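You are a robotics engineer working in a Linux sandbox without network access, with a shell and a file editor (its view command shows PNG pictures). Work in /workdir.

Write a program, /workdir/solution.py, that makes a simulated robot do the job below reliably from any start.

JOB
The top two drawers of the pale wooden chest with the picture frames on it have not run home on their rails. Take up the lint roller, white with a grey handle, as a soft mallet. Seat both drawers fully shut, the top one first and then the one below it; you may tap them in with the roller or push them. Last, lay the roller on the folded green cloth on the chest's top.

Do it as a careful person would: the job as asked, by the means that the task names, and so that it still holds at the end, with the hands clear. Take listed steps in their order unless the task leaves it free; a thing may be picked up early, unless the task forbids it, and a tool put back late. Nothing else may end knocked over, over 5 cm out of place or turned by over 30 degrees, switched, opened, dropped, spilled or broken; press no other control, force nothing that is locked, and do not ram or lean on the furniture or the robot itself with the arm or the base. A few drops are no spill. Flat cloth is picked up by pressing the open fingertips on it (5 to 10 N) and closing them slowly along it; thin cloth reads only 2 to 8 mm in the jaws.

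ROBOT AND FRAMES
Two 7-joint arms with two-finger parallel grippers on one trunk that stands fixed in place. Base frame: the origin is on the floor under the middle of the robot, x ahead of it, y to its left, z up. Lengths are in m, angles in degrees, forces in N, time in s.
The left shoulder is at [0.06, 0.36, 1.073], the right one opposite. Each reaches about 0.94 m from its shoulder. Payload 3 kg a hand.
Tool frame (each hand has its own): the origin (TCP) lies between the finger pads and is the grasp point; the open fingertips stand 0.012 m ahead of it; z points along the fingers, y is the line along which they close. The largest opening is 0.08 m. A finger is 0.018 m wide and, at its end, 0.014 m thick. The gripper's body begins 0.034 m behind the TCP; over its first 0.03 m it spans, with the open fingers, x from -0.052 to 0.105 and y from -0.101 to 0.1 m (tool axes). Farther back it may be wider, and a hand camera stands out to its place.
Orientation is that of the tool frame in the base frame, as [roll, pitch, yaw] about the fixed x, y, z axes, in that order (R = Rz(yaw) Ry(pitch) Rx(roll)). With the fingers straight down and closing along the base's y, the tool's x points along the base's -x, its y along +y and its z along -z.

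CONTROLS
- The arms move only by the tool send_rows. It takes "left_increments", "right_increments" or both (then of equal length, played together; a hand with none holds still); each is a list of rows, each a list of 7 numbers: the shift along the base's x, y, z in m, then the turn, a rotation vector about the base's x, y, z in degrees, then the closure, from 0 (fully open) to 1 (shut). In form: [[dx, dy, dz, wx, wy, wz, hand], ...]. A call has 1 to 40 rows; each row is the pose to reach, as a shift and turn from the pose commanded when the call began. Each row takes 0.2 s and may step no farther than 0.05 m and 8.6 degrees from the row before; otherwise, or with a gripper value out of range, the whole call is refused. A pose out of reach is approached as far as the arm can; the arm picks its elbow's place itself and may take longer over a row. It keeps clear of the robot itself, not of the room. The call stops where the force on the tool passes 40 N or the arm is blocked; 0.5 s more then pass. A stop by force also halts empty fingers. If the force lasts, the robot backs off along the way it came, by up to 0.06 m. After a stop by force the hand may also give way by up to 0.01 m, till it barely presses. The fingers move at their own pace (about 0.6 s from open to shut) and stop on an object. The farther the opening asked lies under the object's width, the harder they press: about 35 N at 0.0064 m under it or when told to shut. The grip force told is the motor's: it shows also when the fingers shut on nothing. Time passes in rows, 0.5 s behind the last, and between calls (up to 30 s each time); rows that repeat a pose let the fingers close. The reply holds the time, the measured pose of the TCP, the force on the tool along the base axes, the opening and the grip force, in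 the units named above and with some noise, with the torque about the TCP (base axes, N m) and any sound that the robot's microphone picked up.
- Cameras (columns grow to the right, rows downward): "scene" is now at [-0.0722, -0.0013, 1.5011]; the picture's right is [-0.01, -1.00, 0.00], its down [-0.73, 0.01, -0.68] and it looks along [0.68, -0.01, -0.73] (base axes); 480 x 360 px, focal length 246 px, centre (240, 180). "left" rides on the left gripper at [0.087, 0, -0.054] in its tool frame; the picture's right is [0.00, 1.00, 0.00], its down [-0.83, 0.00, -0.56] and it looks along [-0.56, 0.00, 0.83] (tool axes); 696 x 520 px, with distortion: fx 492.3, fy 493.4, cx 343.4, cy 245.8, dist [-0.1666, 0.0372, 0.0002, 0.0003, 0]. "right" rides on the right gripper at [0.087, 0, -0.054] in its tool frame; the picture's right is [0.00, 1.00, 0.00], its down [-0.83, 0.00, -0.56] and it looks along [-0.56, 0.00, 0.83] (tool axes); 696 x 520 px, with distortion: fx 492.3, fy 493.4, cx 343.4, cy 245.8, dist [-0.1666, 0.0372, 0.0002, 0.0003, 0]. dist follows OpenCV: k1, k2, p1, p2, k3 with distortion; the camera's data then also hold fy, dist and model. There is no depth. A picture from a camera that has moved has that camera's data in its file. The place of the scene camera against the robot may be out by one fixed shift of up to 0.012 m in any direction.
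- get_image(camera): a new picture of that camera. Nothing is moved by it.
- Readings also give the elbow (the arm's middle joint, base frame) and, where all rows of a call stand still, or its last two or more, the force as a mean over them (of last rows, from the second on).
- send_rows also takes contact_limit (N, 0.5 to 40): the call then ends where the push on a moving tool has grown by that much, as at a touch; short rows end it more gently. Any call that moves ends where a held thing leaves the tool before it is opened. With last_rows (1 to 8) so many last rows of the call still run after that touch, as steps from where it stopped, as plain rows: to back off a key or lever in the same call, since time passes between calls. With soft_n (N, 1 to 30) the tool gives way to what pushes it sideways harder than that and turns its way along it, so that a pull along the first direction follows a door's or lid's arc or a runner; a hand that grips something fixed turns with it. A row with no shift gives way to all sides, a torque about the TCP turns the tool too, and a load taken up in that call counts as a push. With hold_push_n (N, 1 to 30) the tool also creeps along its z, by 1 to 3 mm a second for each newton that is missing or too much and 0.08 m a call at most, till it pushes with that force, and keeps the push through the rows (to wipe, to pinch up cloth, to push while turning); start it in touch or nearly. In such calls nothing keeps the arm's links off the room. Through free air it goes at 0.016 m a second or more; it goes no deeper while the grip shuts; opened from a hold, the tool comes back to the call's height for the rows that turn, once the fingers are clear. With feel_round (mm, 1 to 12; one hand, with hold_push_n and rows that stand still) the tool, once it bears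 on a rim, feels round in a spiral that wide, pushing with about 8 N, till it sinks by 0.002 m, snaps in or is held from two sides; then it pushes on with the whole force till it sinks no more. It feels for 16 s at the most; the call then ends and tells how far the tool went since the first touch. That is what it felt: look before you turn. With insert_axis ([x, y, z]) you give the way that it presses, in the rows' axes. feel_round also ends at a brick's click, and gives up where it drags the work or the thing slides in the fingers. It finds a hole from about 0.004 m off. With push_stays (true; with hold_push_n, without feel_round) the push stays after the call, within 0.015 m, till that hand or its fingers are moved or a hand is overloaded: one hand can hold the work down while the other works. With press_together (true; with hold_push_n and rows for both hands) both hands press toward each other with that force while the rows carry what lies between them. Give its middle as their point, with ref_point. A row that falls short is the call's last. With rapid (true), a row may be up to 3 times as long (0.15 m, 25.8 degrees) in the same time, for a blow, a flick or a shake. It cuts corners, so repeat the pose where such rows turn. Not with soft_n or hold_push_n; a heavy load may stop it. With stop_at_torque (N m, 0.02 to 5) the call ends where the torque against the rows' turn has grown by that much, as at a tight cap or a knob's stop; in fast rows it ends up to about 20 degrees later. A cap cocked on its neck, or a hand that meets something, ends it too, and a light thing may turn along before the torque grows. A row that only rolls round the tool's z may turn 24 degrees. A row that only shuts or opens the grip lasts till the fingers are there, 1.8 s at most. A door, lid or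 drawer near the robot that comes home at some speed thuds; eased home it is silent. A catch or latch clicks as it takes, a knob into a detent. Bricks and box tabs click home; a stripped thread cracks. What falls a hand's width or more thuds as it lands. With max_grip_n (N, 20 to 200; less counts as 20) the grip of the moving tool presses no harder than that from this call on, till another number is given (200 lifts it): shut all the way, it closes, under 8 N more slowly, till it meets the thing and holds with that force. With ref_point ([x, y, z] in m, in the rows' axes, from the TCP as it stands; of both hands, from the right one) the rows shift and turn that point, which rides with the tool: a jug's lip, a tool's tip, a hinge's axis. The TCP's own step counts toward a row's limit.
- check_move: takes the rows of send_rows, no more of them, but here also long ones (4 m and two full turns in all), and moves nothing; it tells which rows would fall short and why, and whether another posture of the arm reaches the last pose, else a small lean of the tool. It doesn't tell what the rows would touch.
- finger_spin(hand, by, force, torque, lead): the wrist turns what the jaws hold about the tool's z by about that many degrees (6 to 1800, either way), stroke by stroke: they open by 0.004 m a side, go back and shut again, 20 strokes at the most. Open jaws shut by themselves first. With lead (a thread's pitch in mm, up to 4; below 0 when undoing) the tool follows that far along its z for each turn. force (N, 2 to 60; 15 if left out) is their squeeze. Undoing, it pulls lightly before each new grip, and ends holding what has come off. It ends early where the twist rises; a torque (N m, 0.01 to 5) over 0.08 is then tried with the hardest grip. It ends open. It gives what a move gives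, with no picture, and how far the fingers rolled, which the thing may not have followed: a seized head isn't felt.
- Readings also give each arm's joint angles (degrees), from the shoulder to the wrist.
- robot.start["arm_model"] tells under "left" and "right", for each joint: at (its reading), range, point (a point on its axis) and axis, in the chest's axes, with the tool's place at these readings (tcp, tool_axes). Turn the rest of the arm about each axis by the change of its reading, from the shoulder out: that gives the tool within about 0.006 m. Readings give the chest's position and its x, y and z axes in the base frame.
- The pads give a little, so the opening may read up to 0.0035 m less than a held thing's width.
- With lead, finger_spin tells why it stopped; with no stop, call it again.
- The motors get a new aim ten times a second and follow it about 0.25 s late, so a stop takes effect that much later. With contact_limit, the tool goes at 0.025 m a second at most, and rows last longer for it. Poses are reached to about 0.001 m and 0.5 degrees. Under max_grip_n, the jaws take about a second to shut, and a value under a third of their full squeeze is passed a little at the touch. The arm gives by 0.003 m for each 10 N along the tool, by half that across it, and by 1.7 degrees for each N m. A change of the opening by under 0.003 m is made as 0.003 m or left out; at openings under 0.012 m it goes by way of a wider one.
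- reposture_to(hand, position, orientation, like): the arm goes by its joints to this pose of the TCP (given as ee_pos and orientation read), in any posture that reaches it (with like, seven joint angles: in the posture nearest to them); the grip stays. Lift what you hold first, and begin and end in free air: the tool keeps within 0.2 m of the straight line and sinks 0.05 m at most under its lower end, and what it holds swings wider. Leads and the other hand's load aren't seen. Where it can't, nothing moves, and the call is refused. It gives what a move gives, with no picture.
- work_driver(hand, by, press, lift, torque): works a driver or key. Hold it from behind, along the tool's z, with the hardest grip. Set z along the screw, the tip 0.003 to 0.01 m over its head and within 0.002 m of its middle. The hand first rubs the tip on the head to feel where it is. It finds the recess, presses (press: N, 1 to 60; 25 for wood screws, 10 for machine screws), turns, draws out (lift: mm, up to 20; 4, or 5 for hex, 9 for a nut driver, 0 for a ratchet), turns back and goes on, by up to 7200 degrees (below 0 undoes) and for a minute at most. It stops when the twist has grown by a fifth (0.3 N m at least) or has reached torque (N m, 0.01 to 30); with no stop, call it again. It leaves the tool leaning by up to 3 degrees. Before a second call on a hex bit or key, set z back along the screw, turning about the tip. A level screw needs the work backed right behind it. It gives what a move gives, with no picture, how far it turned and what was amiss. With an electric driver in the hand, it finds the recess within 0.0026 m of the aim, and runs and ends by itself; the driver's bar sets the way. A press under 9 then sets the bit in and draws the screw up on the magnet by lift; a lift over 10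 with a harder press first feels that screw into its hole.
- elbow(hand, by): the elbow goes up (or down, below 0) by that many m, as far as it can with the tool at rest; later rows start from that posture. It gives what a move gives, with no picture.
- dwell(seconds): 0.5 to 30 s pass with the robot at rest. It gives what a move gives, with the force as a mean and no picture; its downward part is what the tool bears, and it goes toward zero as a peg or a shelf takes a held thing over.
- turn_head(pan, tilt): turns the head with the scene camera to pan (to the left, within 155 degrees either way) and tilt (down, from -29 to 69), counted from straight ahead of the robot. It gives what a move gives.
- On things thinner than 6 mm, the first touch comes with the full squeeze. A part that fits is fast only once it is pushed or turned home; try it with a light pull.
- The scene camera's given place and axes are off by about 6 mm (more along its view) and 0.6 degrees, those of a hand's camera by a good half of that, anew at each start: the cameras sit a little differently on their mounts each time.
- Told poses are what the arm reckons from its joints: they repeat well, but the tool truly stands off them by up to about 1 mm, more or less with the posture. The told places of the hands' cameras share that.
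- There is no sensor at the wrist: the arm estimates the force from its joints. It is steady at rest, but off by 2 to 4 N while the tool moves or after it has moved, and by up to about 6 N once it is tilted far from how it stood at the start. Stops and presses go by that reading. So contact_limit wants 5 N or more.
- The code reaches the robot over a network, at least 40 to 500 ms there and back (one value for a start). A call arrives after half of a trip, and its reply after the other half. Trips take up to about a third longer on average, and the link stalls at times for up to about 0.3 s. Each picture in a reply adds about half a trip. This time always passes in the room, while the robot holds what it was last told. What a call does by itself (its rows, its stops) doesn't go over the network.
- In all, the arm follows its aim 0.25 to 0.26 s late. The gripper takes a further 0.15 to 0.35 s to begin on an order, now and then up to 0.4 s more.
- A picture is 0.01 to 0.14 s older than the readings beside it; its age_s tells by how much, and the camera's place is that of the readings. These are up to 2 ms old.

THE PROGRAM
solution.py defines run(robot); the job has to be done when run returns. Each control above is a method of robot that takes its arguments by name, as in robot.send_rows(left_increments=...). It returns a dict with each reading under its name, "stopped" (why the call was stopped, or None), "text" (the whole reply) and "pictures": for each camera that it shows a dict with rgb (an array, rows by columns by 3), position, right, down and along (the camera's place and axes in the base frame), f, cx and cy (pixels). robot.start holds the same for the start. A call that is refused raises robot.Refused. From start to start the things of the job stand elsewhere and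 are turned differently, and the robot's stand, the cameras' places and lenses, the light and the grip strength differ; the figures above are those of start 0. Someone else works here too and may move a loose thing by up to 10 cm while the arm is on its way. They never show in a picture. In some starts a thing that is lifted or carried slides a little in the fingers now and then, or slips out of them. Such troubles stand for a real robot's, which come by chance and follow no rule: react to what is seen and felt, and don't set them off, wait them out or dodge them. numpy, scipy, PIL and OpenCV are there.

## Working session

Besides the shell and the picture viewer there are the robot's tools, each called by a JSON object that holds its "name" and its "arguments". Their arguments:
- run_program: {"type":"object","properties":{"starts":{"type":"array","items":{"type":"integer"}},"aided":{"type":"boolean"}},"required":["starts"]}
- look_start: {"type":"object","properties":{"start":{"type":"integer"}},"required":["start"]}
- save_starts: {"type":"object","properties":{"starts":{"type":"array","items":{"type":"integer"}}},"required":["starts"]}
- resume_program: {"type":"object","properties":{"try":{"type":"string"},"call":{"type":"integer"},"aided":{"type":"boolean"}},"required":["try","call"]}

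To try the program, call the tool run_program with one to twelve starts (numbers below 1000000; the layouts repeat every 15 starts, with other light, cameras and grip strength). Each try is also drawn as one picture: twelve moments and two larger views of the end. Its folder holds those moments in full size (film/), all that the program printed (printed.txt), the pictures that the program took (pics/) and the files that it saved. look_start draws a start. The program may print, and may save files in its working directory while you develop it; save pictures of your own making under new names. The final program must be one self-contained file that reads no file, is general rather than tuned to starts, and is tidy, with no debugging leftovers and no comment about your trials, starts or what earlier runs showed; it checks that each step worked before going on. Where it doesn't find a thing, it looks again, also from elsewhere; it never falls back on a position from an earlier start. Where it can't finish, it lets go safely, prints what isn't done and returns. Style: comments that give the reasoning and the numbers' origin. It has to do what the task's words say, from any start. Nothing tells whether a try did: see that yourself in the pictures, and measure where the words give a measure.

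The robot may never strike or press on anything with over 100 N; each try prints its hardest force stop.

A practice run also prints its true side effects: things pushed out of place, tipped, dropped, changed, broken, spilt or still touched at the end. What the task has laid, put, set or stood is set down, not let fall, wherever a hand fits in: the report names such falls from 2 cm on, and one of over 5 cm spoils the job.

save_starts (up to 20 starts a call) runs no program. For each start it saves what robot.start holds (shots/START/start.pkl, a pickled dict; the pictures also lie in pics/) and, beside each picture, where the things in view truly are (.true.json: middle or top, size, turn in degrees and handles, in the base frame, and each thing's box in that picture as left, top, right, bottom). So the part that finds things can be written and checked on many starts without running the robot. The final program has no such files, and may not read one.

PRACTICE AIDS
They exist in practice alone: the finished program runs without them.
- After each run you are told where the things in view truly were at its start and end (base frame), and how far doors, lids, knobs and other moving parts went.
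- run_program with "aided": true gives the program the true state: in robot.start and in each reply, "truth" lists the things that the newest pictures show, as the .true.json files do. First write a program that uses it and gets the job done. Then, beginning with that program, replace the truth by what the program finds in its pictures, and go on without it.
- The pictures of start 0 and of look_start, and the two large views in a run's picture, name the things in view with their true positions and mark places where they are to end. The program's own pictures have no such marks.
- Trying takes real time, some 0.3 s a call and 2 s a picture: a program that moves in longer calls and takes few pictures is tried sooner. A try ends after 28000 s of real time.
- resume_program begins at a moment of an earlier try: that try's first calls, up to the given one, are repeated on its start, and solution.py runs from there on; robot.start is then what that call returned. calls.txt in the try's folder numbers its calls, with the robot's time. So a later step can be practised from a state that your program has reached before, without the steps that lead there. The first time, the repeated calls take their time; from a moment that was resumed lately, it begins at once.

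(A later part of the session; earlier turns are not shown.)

{"name": "run_program", "arguments": {"starts": [600,601,602,603,604,605,606,607,608,609,610,611]}}

```text
start 600: the program ran to its end; ended at 111 s after 51 calls; force stops 0; side effects: none; picture: runs/036_start600/film.png
truly, at the start (base frame, m): lint roller middle [0.585, -0.008, 1.046], turned 42.0 degrees; top chest drawer middle [0.762, 0.089, 0.944], slid to 0.05 (shut 0.0, open 0.36); fourth chest drawer middle [0.758, 0.093, 0.784], slid to 0.05 (shut 0.0, open 0.36); folded cleaning cloth middle [0.749, -0.223, 1.03], turned -168.0 degrees; photo frame middle [0.793, 0.023, 1.109], turned -93.0 degrees
truly, at the end (base frame, m): lint roller middle [0.744, -0.239, 1.066], turned 60.0 degrees; top chest drawer middle [0.798, 0.054, 0.944], slid to -0.0 (shut 0.0, open 0.36); fourth chest drawer middle [0.793, 0.058, 0.784], slid to -0.0 (shut 0.0, open 0.36); folded cleaning cloth middle [0.749, -0.223, 1.03], turned -168.0 degrees; photo frame middle [0.793, 0.023, 1.109], turned -93.0 degrees
truly, parts that move: top chest drawer slides from 0 (shut) to 360 (open) mm: 50 at the start, -0 to 50 on the way, -0 at the end; fourth chest drawer slides from 0 (shut) to 360 (open) mm: 50 at the start, -0 to 50 on the way, -0 at the end; third chest drawer slides from 0 (shut) to 360 (open) mm: 0 at the start, 0 to 0 on the way, 0 at the end
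Both drawers are shut and the roller lies on the cloth.

start 601: the program ran to its end; ended at 99 s after 51 calls; force stops 0; side effects: none; picture: runs/036_start601/film.png
truly, at the start (base frame, m): lint roller middle [0.658, -0.008, 1.046], turned 45.0 degrees; top chest drawer middle [0.833, 0.089, 0.944], slid to 0.05 (shut 0.0, open 0.36); fourth chest drawer middle [0.829, 0.093, 0.784], slid to 0.05 (shut 0.0, open 0.36); folded cleaning cloth middle [0.745, -0.138, 1.03], turned -30.0 degrees; photo frame middle [0.861, 0.061, 1.109], turned -93.0 degrees; photo frame middle [0.995, 0.251, 1.109], turned -83.0 degrees
truly, at the end (base frame, m): lint roller middle [0.719, -0.148, 1.066], turned 12.0 degrees; top chest drawer middle [0.868, 0.054, 0.944], slid to -0.0 (shut 0.0, open 0.36); fourth chest drawer middle [0.864, 0.058, 0.784], slid to -0.0 (shut 0.0, open 0.36); folded cleaning cloth middle [0.745, -0.138, 1.03], turned -30.0 degrees; photo frame middle [0.861, 0.061, 1.109], turned -93.0 degrees
truly, parts that move: top chest drawer slides from 0 (shut) to 360 (open) mm: 50 at the start, -0 to 50 on the way, -0 at the end; fourth chest drawer slides from 0 (shut) to 360 (open) mm: 50 at the start, -0 to 50 on the way, -0 at the end; third chest drawer slides from 0 (shut) to 360 (open) mm: 0 at the start, 0 to 0 on the way, 0 at the end
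Both drawers are shut and the roller lies on the cloth.

start 602: the program ran to its end; ended at 103 s after 51 calls; force stops 0; side effects: none; picture: runs/036_start602/film.png
truly, at the start (base frame, m): lint roller middle [0.622, -0.196, 1.046], turned 153.0 degrees; top chest drawer middle [0.762, 0.018, 0.944], slid to 0.05 (shut 0.0, open 0.36); fourth chest drawer middle [0.758, 0.023, 0.784], slid to 0.05 (shut 0.0, open 0.36); folded cleaning cloth middle [0.837, -0.337, 1.03], turned 64.0 degrees; colouring pencil middle [0.732, 0.082, 0.931], turned -136.0 degrees; colouring pencil middle [0.753, 0.094, 0.931], turned -134.0 degrees; colouring pencil middle [0.688, 0.028, 0.931], turned -135.0 degrees; colouring pencil middle [0.709, 0.04, 0.931], turned -135.0 degrees; colouring pencil middle [0.728, 0.05, 0.931], turned -134.0 degrees; colouring pencil middle [0.675, 0.009, 0.931], turned -136.0 degrees; colouring pencil middle [0.779, 0.1, 0.931], turned -134.0 degrees; colouring pencil middle [0.803, 0.137, 0.931], turned -134.0 degrees; colouring pencil middle [0.817, 0.153, 0.931], turned -136.0 degrees; colouring pencil middle [0.801, 0.111, 0.931], turned -134.0 degrees
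truly, at the end (base frame, m): lint roller middle [0.801, -0.326, 1.066], turned 15.0 degrees; top chest drawer middle [0.798, -0.017, 0.944], slid to -0.0 (shut 0.0, open 0.36); fourth chest drawer middle [0.793, -0.013, 0.784], slid to -0.0 (shut 0.0, open 0.36); folded cleaning cloth middle [0.837, -0.337, 1.03], turned 64.0 degrees; window handle middle [0.71, -0.54, 1.5], turned to 0.0 degrees (shut 0.0, open 90.0); photo frame middle [0.838, -0.058, 1.109], turned -93.0 degrees
truly, parts that move: top chest drawer slides from 0 (shut) to 360 (open) mm: 50 at the start, -0 to 50 on the way, -0 at the end; fourth chest drawer slides from 0 (shut) to 360 (open) mm: 50 at the start, -0 to 50 on the way, -0 at the end; window handle turns from 0 (shut) to 90 (open) degrees: 0 at the start, 0 to 0 on the way, 0 at the end; third chest drawer slides from 0 (shut) to 360 (open) mm: 0 at the start, 0 to 0 on the way, 0 at the end
Both drawers are shut and the roller lies on the cloth.

start 603: the program ran to its end; ended at 102 s after 51 calls; force stops 0; side effects: none; picture: runs/036_start603/film.png
truly, at the start (base frame, m): lint roller middle [0.576, 0.004, 1.046], turned 45.0 degrees; top chest drawer middle [0.762, 0.089, 0.944], slid to 0.05 (shut 0.0, open 0.36); fourth chest drawer middle [0.758, 0.093, 0.784], slid to 0.05 (shut 0.0, open 0.36); folded cleaning cloth middle [0.785, -0.205, 1.03], turned -24.0 degrees; photo frame middle [0.778, 0.073, 1.109], turned -93.0 degrees; photo frame middle [0.912, 0.263, 1.109], turned -83.0 degrees; colouring pencil middle [0.732, 0.152, 0.931], turned -136.0 degrees; colouring pencil middle [0.753, 0.165, 0.931], turned -134.0 degrees; colouring pencil middle [0.803, 0.208, 0.931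], turned -134.0 degrees; colouring pencil middle [0.779, 0.171, 0.931], turned -134.0 degrees; colouring pencil middle [0.817, 0.224, 0.931], turned -136.0 degrees; colouring pencil middle [0.709, 0.111, 0.931], turned -135.0 degrees; colouring pencil middle [0.728, 0.121, 0.931], turned -134.0 degrees; colouring pencil middle [0.688, 0.098, 0.931], turned -135.0 degrees; colouring pencil middle [0.828, 0.243, 0.931], turned -136.0 degrees; colouring pencil middle [0.839, 0.261, 0.931], turned -136.0 degrees
truly, at the end (base frame, m): lint roller middle [0.773, -0.216, 1.066], turned 30.0 degrees; top chest drawer middle [0.798, 0.054, 0.944], slid to -0.0 (shut 0.0, open 0.36); fourth chest drawer middle [0.793, 0.058, 0.784], slid to -0.0 (shut 0.0, open 0.36); folded cleaning cloth middle [0.785, -0.205, 1.03], turned -24.0 degrees; window handle middle [0.71, -0.47, 1.5], turned to 0.0 degrees (shut 0.0, open 90.0); photo frame middle [0.778, 0.073, 1.109], turned -93.0 degrees
truly, parts that move: top chest drawer slides from 0 (shut) to 360 (open) mm: 50 at the start, -0 to 50 on the way, -0 at the end; fourth chest drawer slides from 0 (shut) to 360 (open) mm: 50 at the start, -0 to 50 on the way, -0 at the end; window handle turns from 0 (shut) to 90 (open) degrees: 0 at the start, 0 to 0 on the way, 0 at the end; third chest drawer slides from 0 (shut) to 360 (open) mm: 0 at the start, 0 to 0 on the way, 0 at the end
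Both drawers are shut and the roller lies on the cloth.

start 604: the program ran to its end; ended at 113 s after 51 calls; force stops 0; side effects: none; picture: runs/036_start604/film.png
truly, at the start (base frame, m): lint roller middle [0.623, -0.04, 1.046], turned -9.0 degrees; top chest drawer middle [0.762, 0.089, 0.944], slid to 0.05 (shut 0.0, open 0.36); fourth chest drawer middle [0.758, 0.093, 0.784], slid to 0.05 (shut 0.0, open 0.36); folded cleaning cloth middle [0.849, -0.235, 1.03], turned -121.0 degrees; photo frame middle [0.779, 0.072, 1.109], turned -93.0 degrees
truly, at the end (base frame, m): lint roller middle [0.831, -0.236, 1.066], turned 14.0 degrees; top chest drawer middle [0.798, 0.054, 0.944], slid to -0.0 (shut 0.0, open 0.36); fourth chest drawer middle [0.793, 0.058, 0.784], slid to -0.0 (shut 0.0, open 0.36); folded cleaning cloth middle [0.849, -0.235, 1.03], turned -121.0 degrees; window handle middle [0.71, -0.47, 1.5], turned to 0.0 degrees (shut 0.0, open 90.0); photo frame middle [0.779, 0.072, 1.109], turned -93.0 degrees
truly, parts that move: top chest drawer slides from 0 (shut) to 360 (open) mm: 50 at the start, -0 to 50 on the way, -0 at the end; fourth chest drawer slides from 0 (shut) to 360 (open) mm: 50 at the start, -0 to 50 on the way, -0 at the end; window handle turns from 0 (shut) to 90 (open) degrees: 0 at the start, 0 to 0 on the way, 0 at the end; third chest drawer slides from 0 (shut) to 360 (open) mm: 0 at the start, 0 to 0 on the way, 0 at the end
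Both drawers are shut and the roller lies on the cloth.

start 605: the program ran to its end; ended at 98 s after 51 calls; force stops 0; side effects: none; picture: runs/036_start605/film.png
truly, at the start (base frame, m): lint roller middle [0.571, 0.008, 1.046], turned 45.0 degrees; top chest drawer middle [0.762, 0.089, 0.944], slid to 0.05 (shut 0.0, open 0.36); fourth chest drawer middle [0.758, 0.093, 0.784], slid to 0.05 (shut 0.0, open 0.36); folded cleaning cloth middle [0.81, -0.211, 1.03], turned -138.0 degrees; photo frame middle [0.774, 0.077, 1.109], turned -93.0 degrees; photo frame middle [0.908, 0.267, 1.109], turned -83.0 degrees; colouring pencil middle [0.732, 0.152, 0.931], turned -136.0 degrees; colouring pencil middle [0.753, 0.165, 0.931], turned -134.0 degrees; colouring pencil middle [0.688, 0.098, 0.931], turned -135.0 degrees; colouring pencil middle [0.709, 0.111, 0.931], turned -135.0 degrees; colouring pencil middle [0.728, 0.121, 0.931], turned -134.0 degrees; colouring pencil middle [0.779, 0.171, 0.931], turned -134.0 degrees; colouring pencil middle [0.675, 0.08, 0.931], turned -136.0 degrees; colouring pencil middle [0.803, 0.208, 0.931], turned -134.0 degrees; colouring pencil middle [0.817, 0.224, 0.931], turned -136.0 degrees; colouring pencil middle [0.801, 0.182, 0.931], turned -134.0 degrees
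truly, at the end (base frame, m): lint roller middle [0.793, -0.209, 1.066], turned 0.0 degrees; top chest drawer middle [0.798, 0.054, 0.944], slid to -0.0 (shut 0.0, open 0.36); fourth chest drawer middle [0.793, 0.058, 0.784], slid to -0.0 (shut 0.0, open 0.36); folded cleaning cloth middle [0.81, -0.211, 1.03], turned -138.0 degrees; window handle middle [0.71, -0.47, 1.5], turned to 0.0 degrees (shut 0.0, open 90.0); photo frame middle [0.774, 0.077, 1.109], turned -93.0 degrees
truly, parts that move: top chest drawer slides from 0 (shut) to 360 (open) mm: 50 at the start, -0 to 50 on the way, -0 at the end; fourth chest drawer slides from 0 (shut) to 360 (open) mm: 50 at the start, -0 to 50 on the way, -0 at the end; window handle turns from 0 (shut) to 90 (open) degrees: 0 at the start, 0 to 0 on the way, 0 at the end; third chest drawer slides from 0 (shut) to 360 (open) mm: 0 at the start, 0 to 0 on the way, 0 at the end
Both drawers are shut and the roller lies on the cloth.

start 606: the program ran to its end; ended at 143 s after 72 calls; force stops 0; side effects: none; picture: runs/036_start606/film.png
truly, at the start (base frame, m): lint roller middle [0.667, -0.052, 1.046], turned -100.0 degrees; top chest drawer middle [0.833, 0.089, 0.944], slid to 0.05 (shut 0.0, open 0.36); fourth chest drawer middle [0.829, 0.093, 0.784], slid to 0.05 (shut 0.0, open 0.36); folded cleaning cloth middle [0.87, -0.233, 1.03], turned -147.0 degrees; photo frame middle [0.907, 0.015, 1.109], turned -93.0 degrees; colouring pencil middle [0.759, 0.098, 0.931], turned -135.0 degrees; colouring pencil middle [0.803, 0.152, 0.931], turned -136.0 degrees; colouring pencil middle [0.746, 0.08, 0.931], turned -136.0 degrees; colouring pencil middle [0.78, 0.111,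 0.931], turned -135.0 degrees; colouring pencil middle [0.824, 0.165, 0.931], turned -134.0 degrees; colouring pencil middle [0.799, 0.121, 0.931], turned -134.0 degrees; colouring pencil middle [0.85, 0.171, 0.931], turned -134.0 degrees; colouring pencil middle [0.874, 0.208, 0.931], turned -134.0 degrees; colouring pencil middle [0.872, 0.182, 0.931], turned -134.0 degrees
truly, at the end (base frame, m): lint roller middle [0.854, -0.236, 1.066], turned -2.0 degrees; top chest drawer middle [0.868, 0.054, 0.944], slid to -0.0 (shut 0.0, open 0.36); fourth chest drawer middle [0.864, 0.058, 0.784], slid to -0.0 (shut 0.0, open 0.36); folded cleaning cloth middle [0.87, -0.233, 1.03], turned -147.0 degrees; photo frame middle [0.907, 0.015, 1.109], turned -93.0 degrees
truly, parts that move: top chest drawer slides from 0 (shut) to 360 (open) mm: 50 at the start, -0 to 50 on the way, -0 at the end; fourth chest drawer slides from 0 (shut) to 360 (open) mm: 50 at the start, -0 to 50 on the way, -0 at the end; third chest drawer slides from 0 (shut) to 360 (open) mm: 0 at the start, 0 to 0 on the way, 0 at the end
Both drawers are shut and the roller lies on the cloth.

start 607: the program ran to its end; ended at 135 s after 69 calls; force stops 0; side effects: none; picture: runs/036_start607/film.png
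truly, at the start (base frame, m): lint roller middle [0.705, -0.073, 1.046], turned -149.0 degrees; top chest drawer middle [0.833, 0.089, 0.944], slid to 0.05 (shut 0.0, open 0.36); fourth chest drawer middle [0.829, 0.093, 0.784], slid to 0.05 (shut 0.0, open 0.36); folded cleaning cloth middle [0.882, -0.178, 1.03], turned -8.0 degrees; photo frame middle [0.844, 0.077, 1.109], turned -93.0 degrees
truly, at the end (base frame, m): lint roller middle [0.863, -0.183, 1.066], turned -1.0 degrees; top chest drawer middle [0.868, 0.054, 0.944], slid to -0.0 (shut 0.0, open 0.36); fourth chest drawer middle [0.864, 0.058, 0.784], slid to -0.0 (shut 0.0, open 0.36); folded cleaning cloth middle [0.882, -0.178, 1.03], turned -8.0 degrees; window handle middle [0.781, -0.47, 1.5], turned to 0.0 degrees (shut 0.0, open 90.0); photo frame middle [0.844, 0.077, 1.109], turned -93.0 degrees
truly, parts that move: top chest drawer slides from 0 (shut) to 360 (open) mm: 50 at the start, -0 to 50 on the way, -0 at the end; fourth chest drawer slides from 0 (shut) to 360 (open) mm: 50 at the start, -0 to 50 on the way, -0 at the end; window handle turns from 0 (shut) to 90 (open) degrees: 0 at the start, 0 to 0 on the way, 0 at the end; third chest drawer slides from 0 (shut) to 360 (open) mm: 0 at the start, 0 to 0 on the way, 0 at the end
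Both drawers are shut and the roller lies on the cloth.

start 608: the program ran to its end; ended at 139 s after 85 calls; force stops 0; side effects: none; picture: runs/036_start608/film.png
truly, at the start (base frame, m): lint roller middle [0.66, -0.112, 1.046], turned -143.0 degrees; top chest drawer middle [0.833, 0.018, 0.944], slid to 0.05 (shut 0.0, open 0.36); fourth chest drawer middle [0.829, 0.023, 0.784], slid to 0.05 (shut 0.0, open 0.36); folded cleaning cloth middle [0.8, -0.255, 1.03], turned 123.0 degrees; photo frame middle [0.919, -0.068, 1.109], turned -93.0 degrees; colouring pencil middle [0.803, 0.082, 0.931], turned -136.0 degrees; colouring pencil middle [0.759, 0.028, 0.931], turned -135.0 degrees; colouring pencil middle [0.746, 0.009, 0.931], turned -136.0 degrees; colouring pencil middle [0.824, 0.094, 0.931], turned -134.0 degrees; colouring pencil middle [0.78, 0.04, 0.931], turned -135.0 degrees; colouring pencil middle [0.799, 0.05, 0.931], turned -134.0 degrees; colouring pencil middle [0.85, 0.1, 0.931], turned -134.0 degrees
truly, at the end (base frame, m): lint roller middle [0.793, -0.28, 1.066], turned 74.0 degrees; top chest drawer middle [0.868, -0.017, 0.944], slid to -0.0 (shut 0.0, open 0.36); fourth chest drawer middle [0.864, -0.013, 0.784], slid to -0.0 (shut 0.0, open 0.36); folded cleaning cloth middle [0.8, -0.255, 1.03], turned 123.0 degrees; photo frame middle [0.919, -0.068, 1.109], turned -93.0 degrees
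truly, parts that move: top chest drawer slides from 0 (shut) to 360 (open) mm: 50 at the start, -0 to 50 on the way, -0 at the end; fourth chest drawer slides from 0 (shut) to 360 (open) mm: 50 at the start, -0 to 50 on the way, -0 at the end; third chest drawer slides from 0 (shut) to 360 (open) mm: 0 at the start, 0 to 0 on the way, 0 at the end
Both drawers are shut and the roller lies on the cloth.

start 609: the program ran to its end; ended at 248 s after 137 calls; force stops 0; side effects: none; picture: runs/036_start609/film.png
truly, at the start (base frame, m): lint roller middle [0.583, -0.053, 1.046], turned 45.0 degrees; top chest drawer middle [0.762, 0.089, 0.944], slid to 0.05 (shut 0.0, open 0.36); fourth chest drawer middle [0.758, 0.093, 0.784], slid to 0.05 (shut 0.0, open 0.36); folded cleaning cloth middle [0.735, -0.205, 1.03], turned -138.0 degrees; photo frame middle [0.786, 0.016, 1.109], turned -93.0 degrees; photo frame middle [0.92, 0.206, 1.109], turned -83.0 degrees
truly, at the end (base frame, m): lint roller middle [0.716, -0.208, 1.066], turned 0.0 degrees; top chest drawer middle [0.798, 0.054, 0.944], slid to -0.0 (shut 0.0, open 0.36); fourth chest drawer middle [0.793, 0.058, 0.784], slid to -0.0 (shut 0.0, open 0.36); folded cleaning cloth middle [0.735, -0.205, 1.03], turned -138.0 degrees; photo frame middle [0.786, 0.016, 1.109], turned -93.0 degrees
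truly, parts that move: top chest drawer slides from 0 (shut) to 360 (open) mm: 50 at the start, -0 to 50 on the way, -0 at the end; fourth chest drawer slides from 0 (shut) to 360 (open) mm: 50 at the start, -0 to 50 on the way, -0 at the end; third chest drawer slides from 0 (shut) to 360 (open) mm: 0 at the start, 0 to 0 on the way, 0 at the end
Setback: the roller is not where it was seen.
Setback: the roller had pivoted too far in the fingers.
Setback: the roller had pivoted too far in the fingers.
Setback: the roller had pivoted too far in the fingers.
Both drawers are shut and the roller lies on the cloth.

start 610: the program ran to its end; ended at 171 s after 99 calls; force stops 0; side effects: none; picture: runs/036_start610/film.png
truly, at the start (base frame, m): lint roller middle [0.652, -0.072, 1.046], turned 45.0 degrees; top chest drawer middle [0.833, 0.018, 0.944], slid to 0.05 (shut 0.0, open 0.36); fourth chest drawer middle [0.829, 0.023, 0.784], slid to 0.05 (shut 0.0, open 0.36); folded cleaning cloth middle [0.765, -0.231, 1.03], turned -29.0 degrees; photo frame middle [0.854, -0.003, 1.109], turned -93.0 degrees
truly, at the end (base frame, m): lint roller middle [0.75, -0.235, 1.066], turned 15.0 degrees; top chest drawer middle [0.868, -0.017, 0.944], slid to -0.0 (shut 0.0, open 0.36); fourth chest drawer middle [0.864, -0.013, 0.784], slid to -0.0 (shut 0.0, open 0.36); folded cleaning cloth middle [0.765, -0.23, 1.03], turned -29.0 degrees; photo frame middle [0.854, -0.003, 1.109], turned -93.0 degrees
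truly, parts that move: top chest drawer slides from 0 (shut) to 360 (open) mm: 50 at the start, -0 to 50 on the way, -0 at the end; fourth chest drawer slides from 0 (shut) to 360 (open) mm: 50 at the start, -0 to 50 on the way, -0 at the end; window handle turns from 0 (shut) to 90 (open) degrees: 0 at the start, 0 to 0 on the way, 0 at the end; third chest drawer slides from 0 (shut) to 360 (open) mm: 0 at the start, 0 to 0 on the way, 0 at the end
Setback: stopped in row 5 (right hand): the held thing left the tool; the commanded pose is now the measured one.
Setback: the roller is not where it was seen.
Setback: stopped in row 5 (right hand): the held thing left the tool; the commanded pose is now the measured one.
Both drawers are shut and the roller lies on the cloth.

start 611: the program ran to its end; ended at 113 s after 62 calls; force stops 0; side effects: none; picture: runs/036_start611/film.png
truly, at the start (base frame, m): lint roller middle [0.657, -0.063, 1.046], turned 56.0 degrees; top chest drawer middle [0.762, 0.019, 0.944], slid to 0.05 (shut 0.0, open 0.36); fourth chest drawer middle [0.758, 0.023, 0.784], slid to 0.05 (shut 0.0, open 0.36); folded cleaning cloth middle [0.78, -0.256, 1.03], turned -45.0 degrees; photo frame middle [0.848, -0.067, 1.109], turned -93.0 degrees; colouring pencil middle [0.675, 0.009, 0.931], turned -136.0 degrees; colouring pencil middle [0.688, 0.028, 0.931], turned -135.0 degrees; colouring pencil middle [0.732, 0.082, 0.931], turned -136.0 degrees; colouring pencil middle [0.709, 0.04, 0.931], turned -135.0 degrees; colouring pencil middle [0.753, 0.095, 0.931], turned -134.0 degrees; colouring pencil middle [0.728, 0.051, 0.931], turned -134.0 degrees; pinned note middle [0.696, -0.358, 0.867], its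 own corners [[0.643, -0.341, 0.86], [0.718, -0.396, 0.823], [0.74, -0.394, 0.891], [0.67, -0.325, 0.912]], 39% lying open
truly, at the end (base frame, m): lint roller middle [0.763, -0.258, 1.066], turned 0.0 degrees; top chest drawer middle [0.798, -0.017, 0.944], slid to -0.0 (shut 0.0, open 0.36); fourth chest drawer middle [0.793, -0.012, 0.784], slid to -0.0 (shut 0.0, open 0.36); folded cleaning cloth middle [0.78, -0.256, 1.03], turned -45.0 degrees; photo frame middle [0.848, -0.067, 1.109], turned -93.0 degrees
truly, parts that move: top chest drawer slides from 0 (shut) to 360 (open) mm: 50 at the start, -0 to 50 on the way, -0 at the end; fourth chest drawer slides from 0 (shut) to 360 (open) mm: 50 at the start, -0 to 50 on the way, -0 at the end; third chest drawer slides from 0 (shut) to 360 (open) mm: 0 at the start, 0 to 0 on the way, 0 at the end
Setback: the roller is not where it was seen.
Both drawers are shut and the roller lies on the cloth.
```

```bash
cd /workdir && python3 -c "
from PIL import Image, ImageDraw
S=list(range(600,612))
im=Image.new('RGB',(4*400,3*300))
for i,s in enumerate(S):
    f=Image.open(f'runs/036_start{s}/film.png').convert('RGB')
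    t=f.crop((692,600,1228,1000)).resize((400,300)); ImageDraw.Draw(t).text((5,5),str(s),fill=(255,0,0))
    im.paste(t,((i%4)*400,(i//4)*300))
im.save('tmp/end036.png')
"; cmp solution.py runs/036_start611/solution.py && echo 'solution.py is the tested file'; grep -nE 'open\(|pickle|truth|import ' solution.py; awk 'length>120' solution.py | wc -l
```

```text
solution.py is the tested file
12:from functools import cache, cached_property
13:from itertools import product
14:from typing import NamedTuple
16:import cv2
17:import numpy as np
18:from scipy.ndimage import gaussian_filter, map_coordinates
19:from scipy.optimize import minimize
20:from scipy.spatial.transform import Rotation
21:from scipy.special import softmax
0
```

View /workdir/tmp/end036.png

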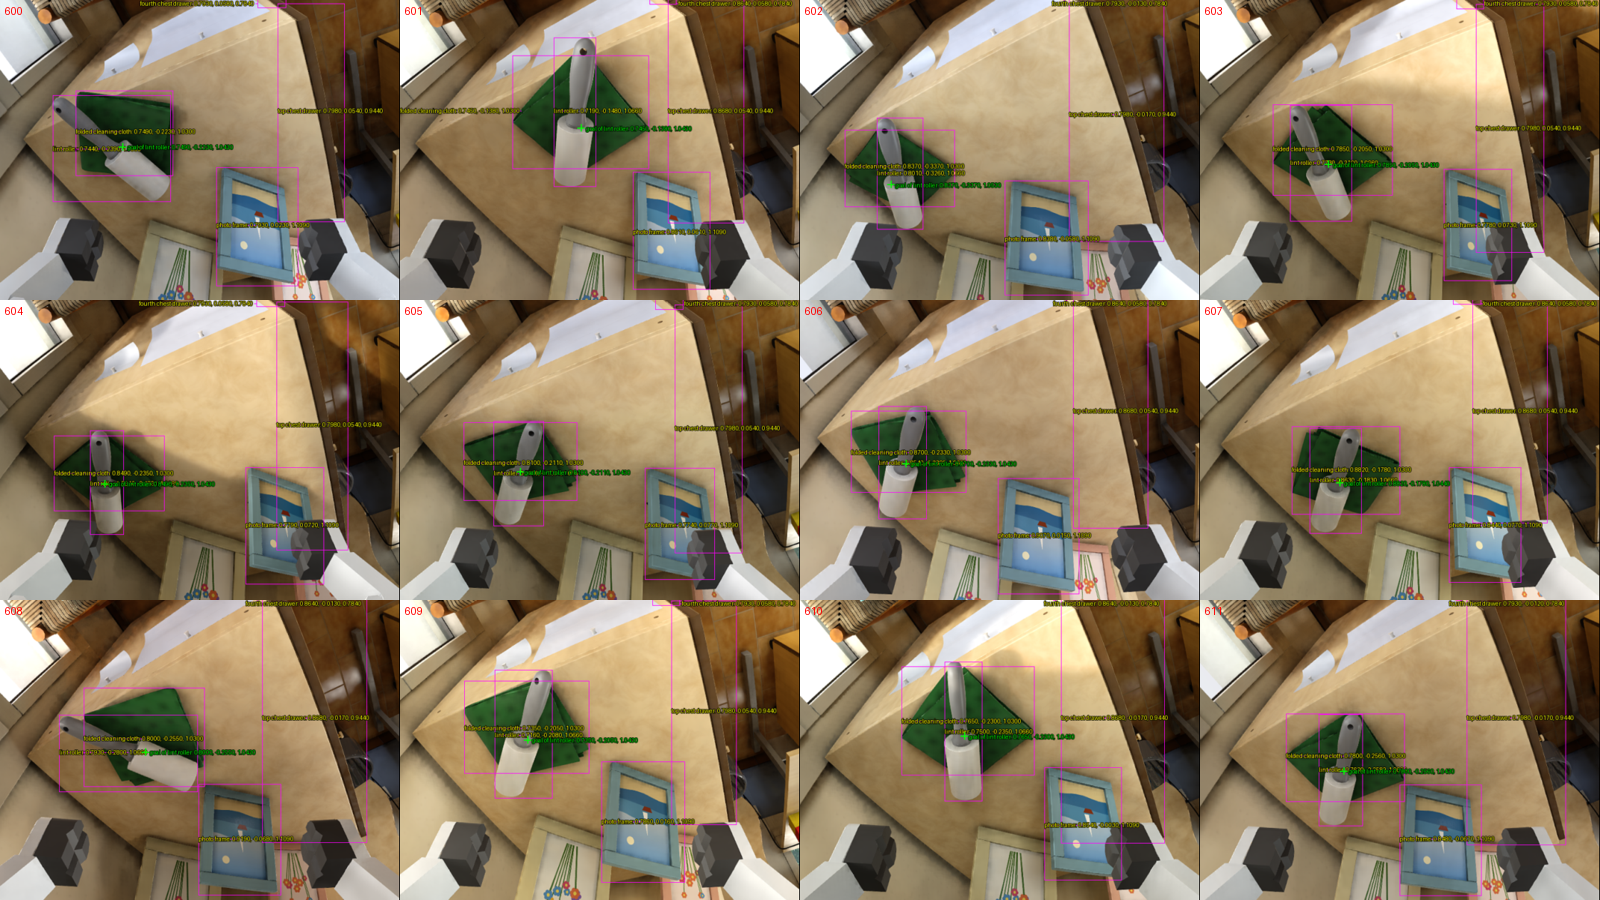

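View /workdir/runs/036_start609/film.png

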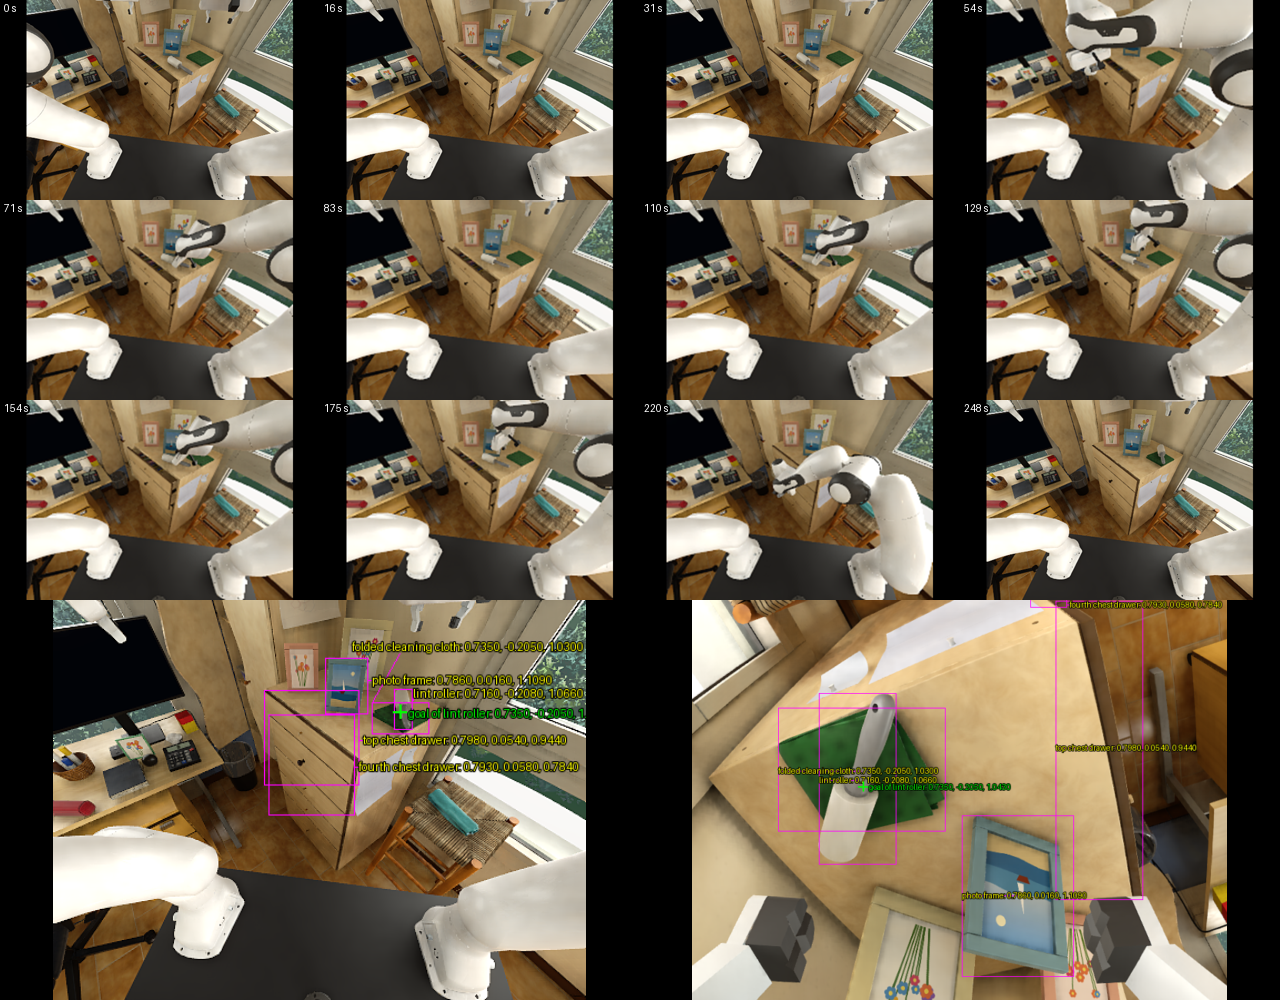

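```bash
cd /workdir && for d in runs/032_* runs/036_*; do cmp -s $d/solution.py solution.py || echo DIFF $d; printf "%s slip=%s pivot=%s moved=%s other=%s end=%s\n" $(basename $d) $(grep -cE 'left the tool|slipped out' $d/printed.txt) $(grep -c pivoted $d/printed.txt) $(grep -c 'not where' $d/printed.txt) $(grep Setback $d/printed.txt | grep -cvE 'left the tool|slipped out|pivoted|not where') "$(tail -1 $d/printed.txt | cut -c1-22)"; done; cat runs/032_start512/printed.txt
```

```text
032_start510 slip=0 pivot=1 moved=1 other=0 end=Both drawers are shut 
032_start511 slip=0 pivot=0 moved=0 other=0 end=Both drawers are shut 
032_start512 slip=1 pivot=0 moved=0 other=0 end=Stopped, because the r
032_start513 slip=0 pivot=0 moved=0 other=0 end=Both drawers are shut 
032_start514 slip=0 pivot=0 moved=0 other=0 end=Both drawers are shut 
032_start515 slip=0 pivot=0 moved=0 other=0 end=Both drawers are shut 
032_start516 slip=1 pivot=0 moved=1 other=0 end=Both drawers are shut 
032_start517 slip=0 pivot=0 moved=0 other=0 end=Both drawers are shut 
032_start518 slip=0 pivot=0 moved=0 other=0 end=Both drawers are shut 
032_start521 slip=1 pivot=0 moved=0 other=0 end=Stopped, because the r
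032_start523 slip=0 pivot=0 moved=0 other=1 end=Both drawers are shut 
032_start524 slip=0 pivot=0 moved=0 other=0 end=Both drawers are shut 
036_start600 slip=0 pivot=0 moved=0 other=0 end=Both drawers are shut 
036_start601 slip=0 pivot=0 moved=0 other=0 end=Both drawers are shut 
036_start602 slip=0 pivot=0 moved=0 other=0 end=Both drawers are shut 
036_start603 slip=0 pivot=0 moved=0 other=0 end=Both drawers are shut 
036_start604 slip=0 pivot=0 moved=0 other=0 end=Both drawers are shut 
036_start605 slip=0 pivot=0 moved=0 other=0 end=Both drawers are shut 
036_start606 slip=0 pivot=0 moved=0 other=0 end=Both drawers are shut 
036_start607 slip=0 pivot=0 moved=0 other=0 end=Both drawers are shut 
036_start608 slip=0 pivot=0 moved=0 other=0 end=Both drawers are shut 
036_start609 slip=0 pivot=3 moved=1 other=0 end=Both drawers are shut 
036_start610 slip=2 pivot=0 moved=1 other=0 end=Both drawers are shut 
036_start611 slip=0 pivot=0 moved=1 other=0 end=Both drawers are shut 
Setback: stopped in row 8 (right hand): the held thing left the tool; the commanded pose is now the measured one.
Stopped, because the roller and the cloth were not both found on the chest. Not done: shutting the top drawer, shutting the second drawer, laying the roller on the cloth.
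```

```bash
cd /workdir && cat runs/032_start523/printed.txt runs/032_start516/printed.txt; tail -n 70 runs/032_start523/calls.txt | head -0; grep -n -i -E 'stop|force' runs/032_start523/calls.txt | head
```

```text
Setback: the hand met something on its way down to the roller.
Both drawers are shut and the roller lies on the cloth.
Setback: the roller is not where it was seen.
Setback: stopped in row 5 (right hand): the held thing left the tool; the commanded pose is now the measured one.
Both drawers are shut and the roller lies on the cloth.
```

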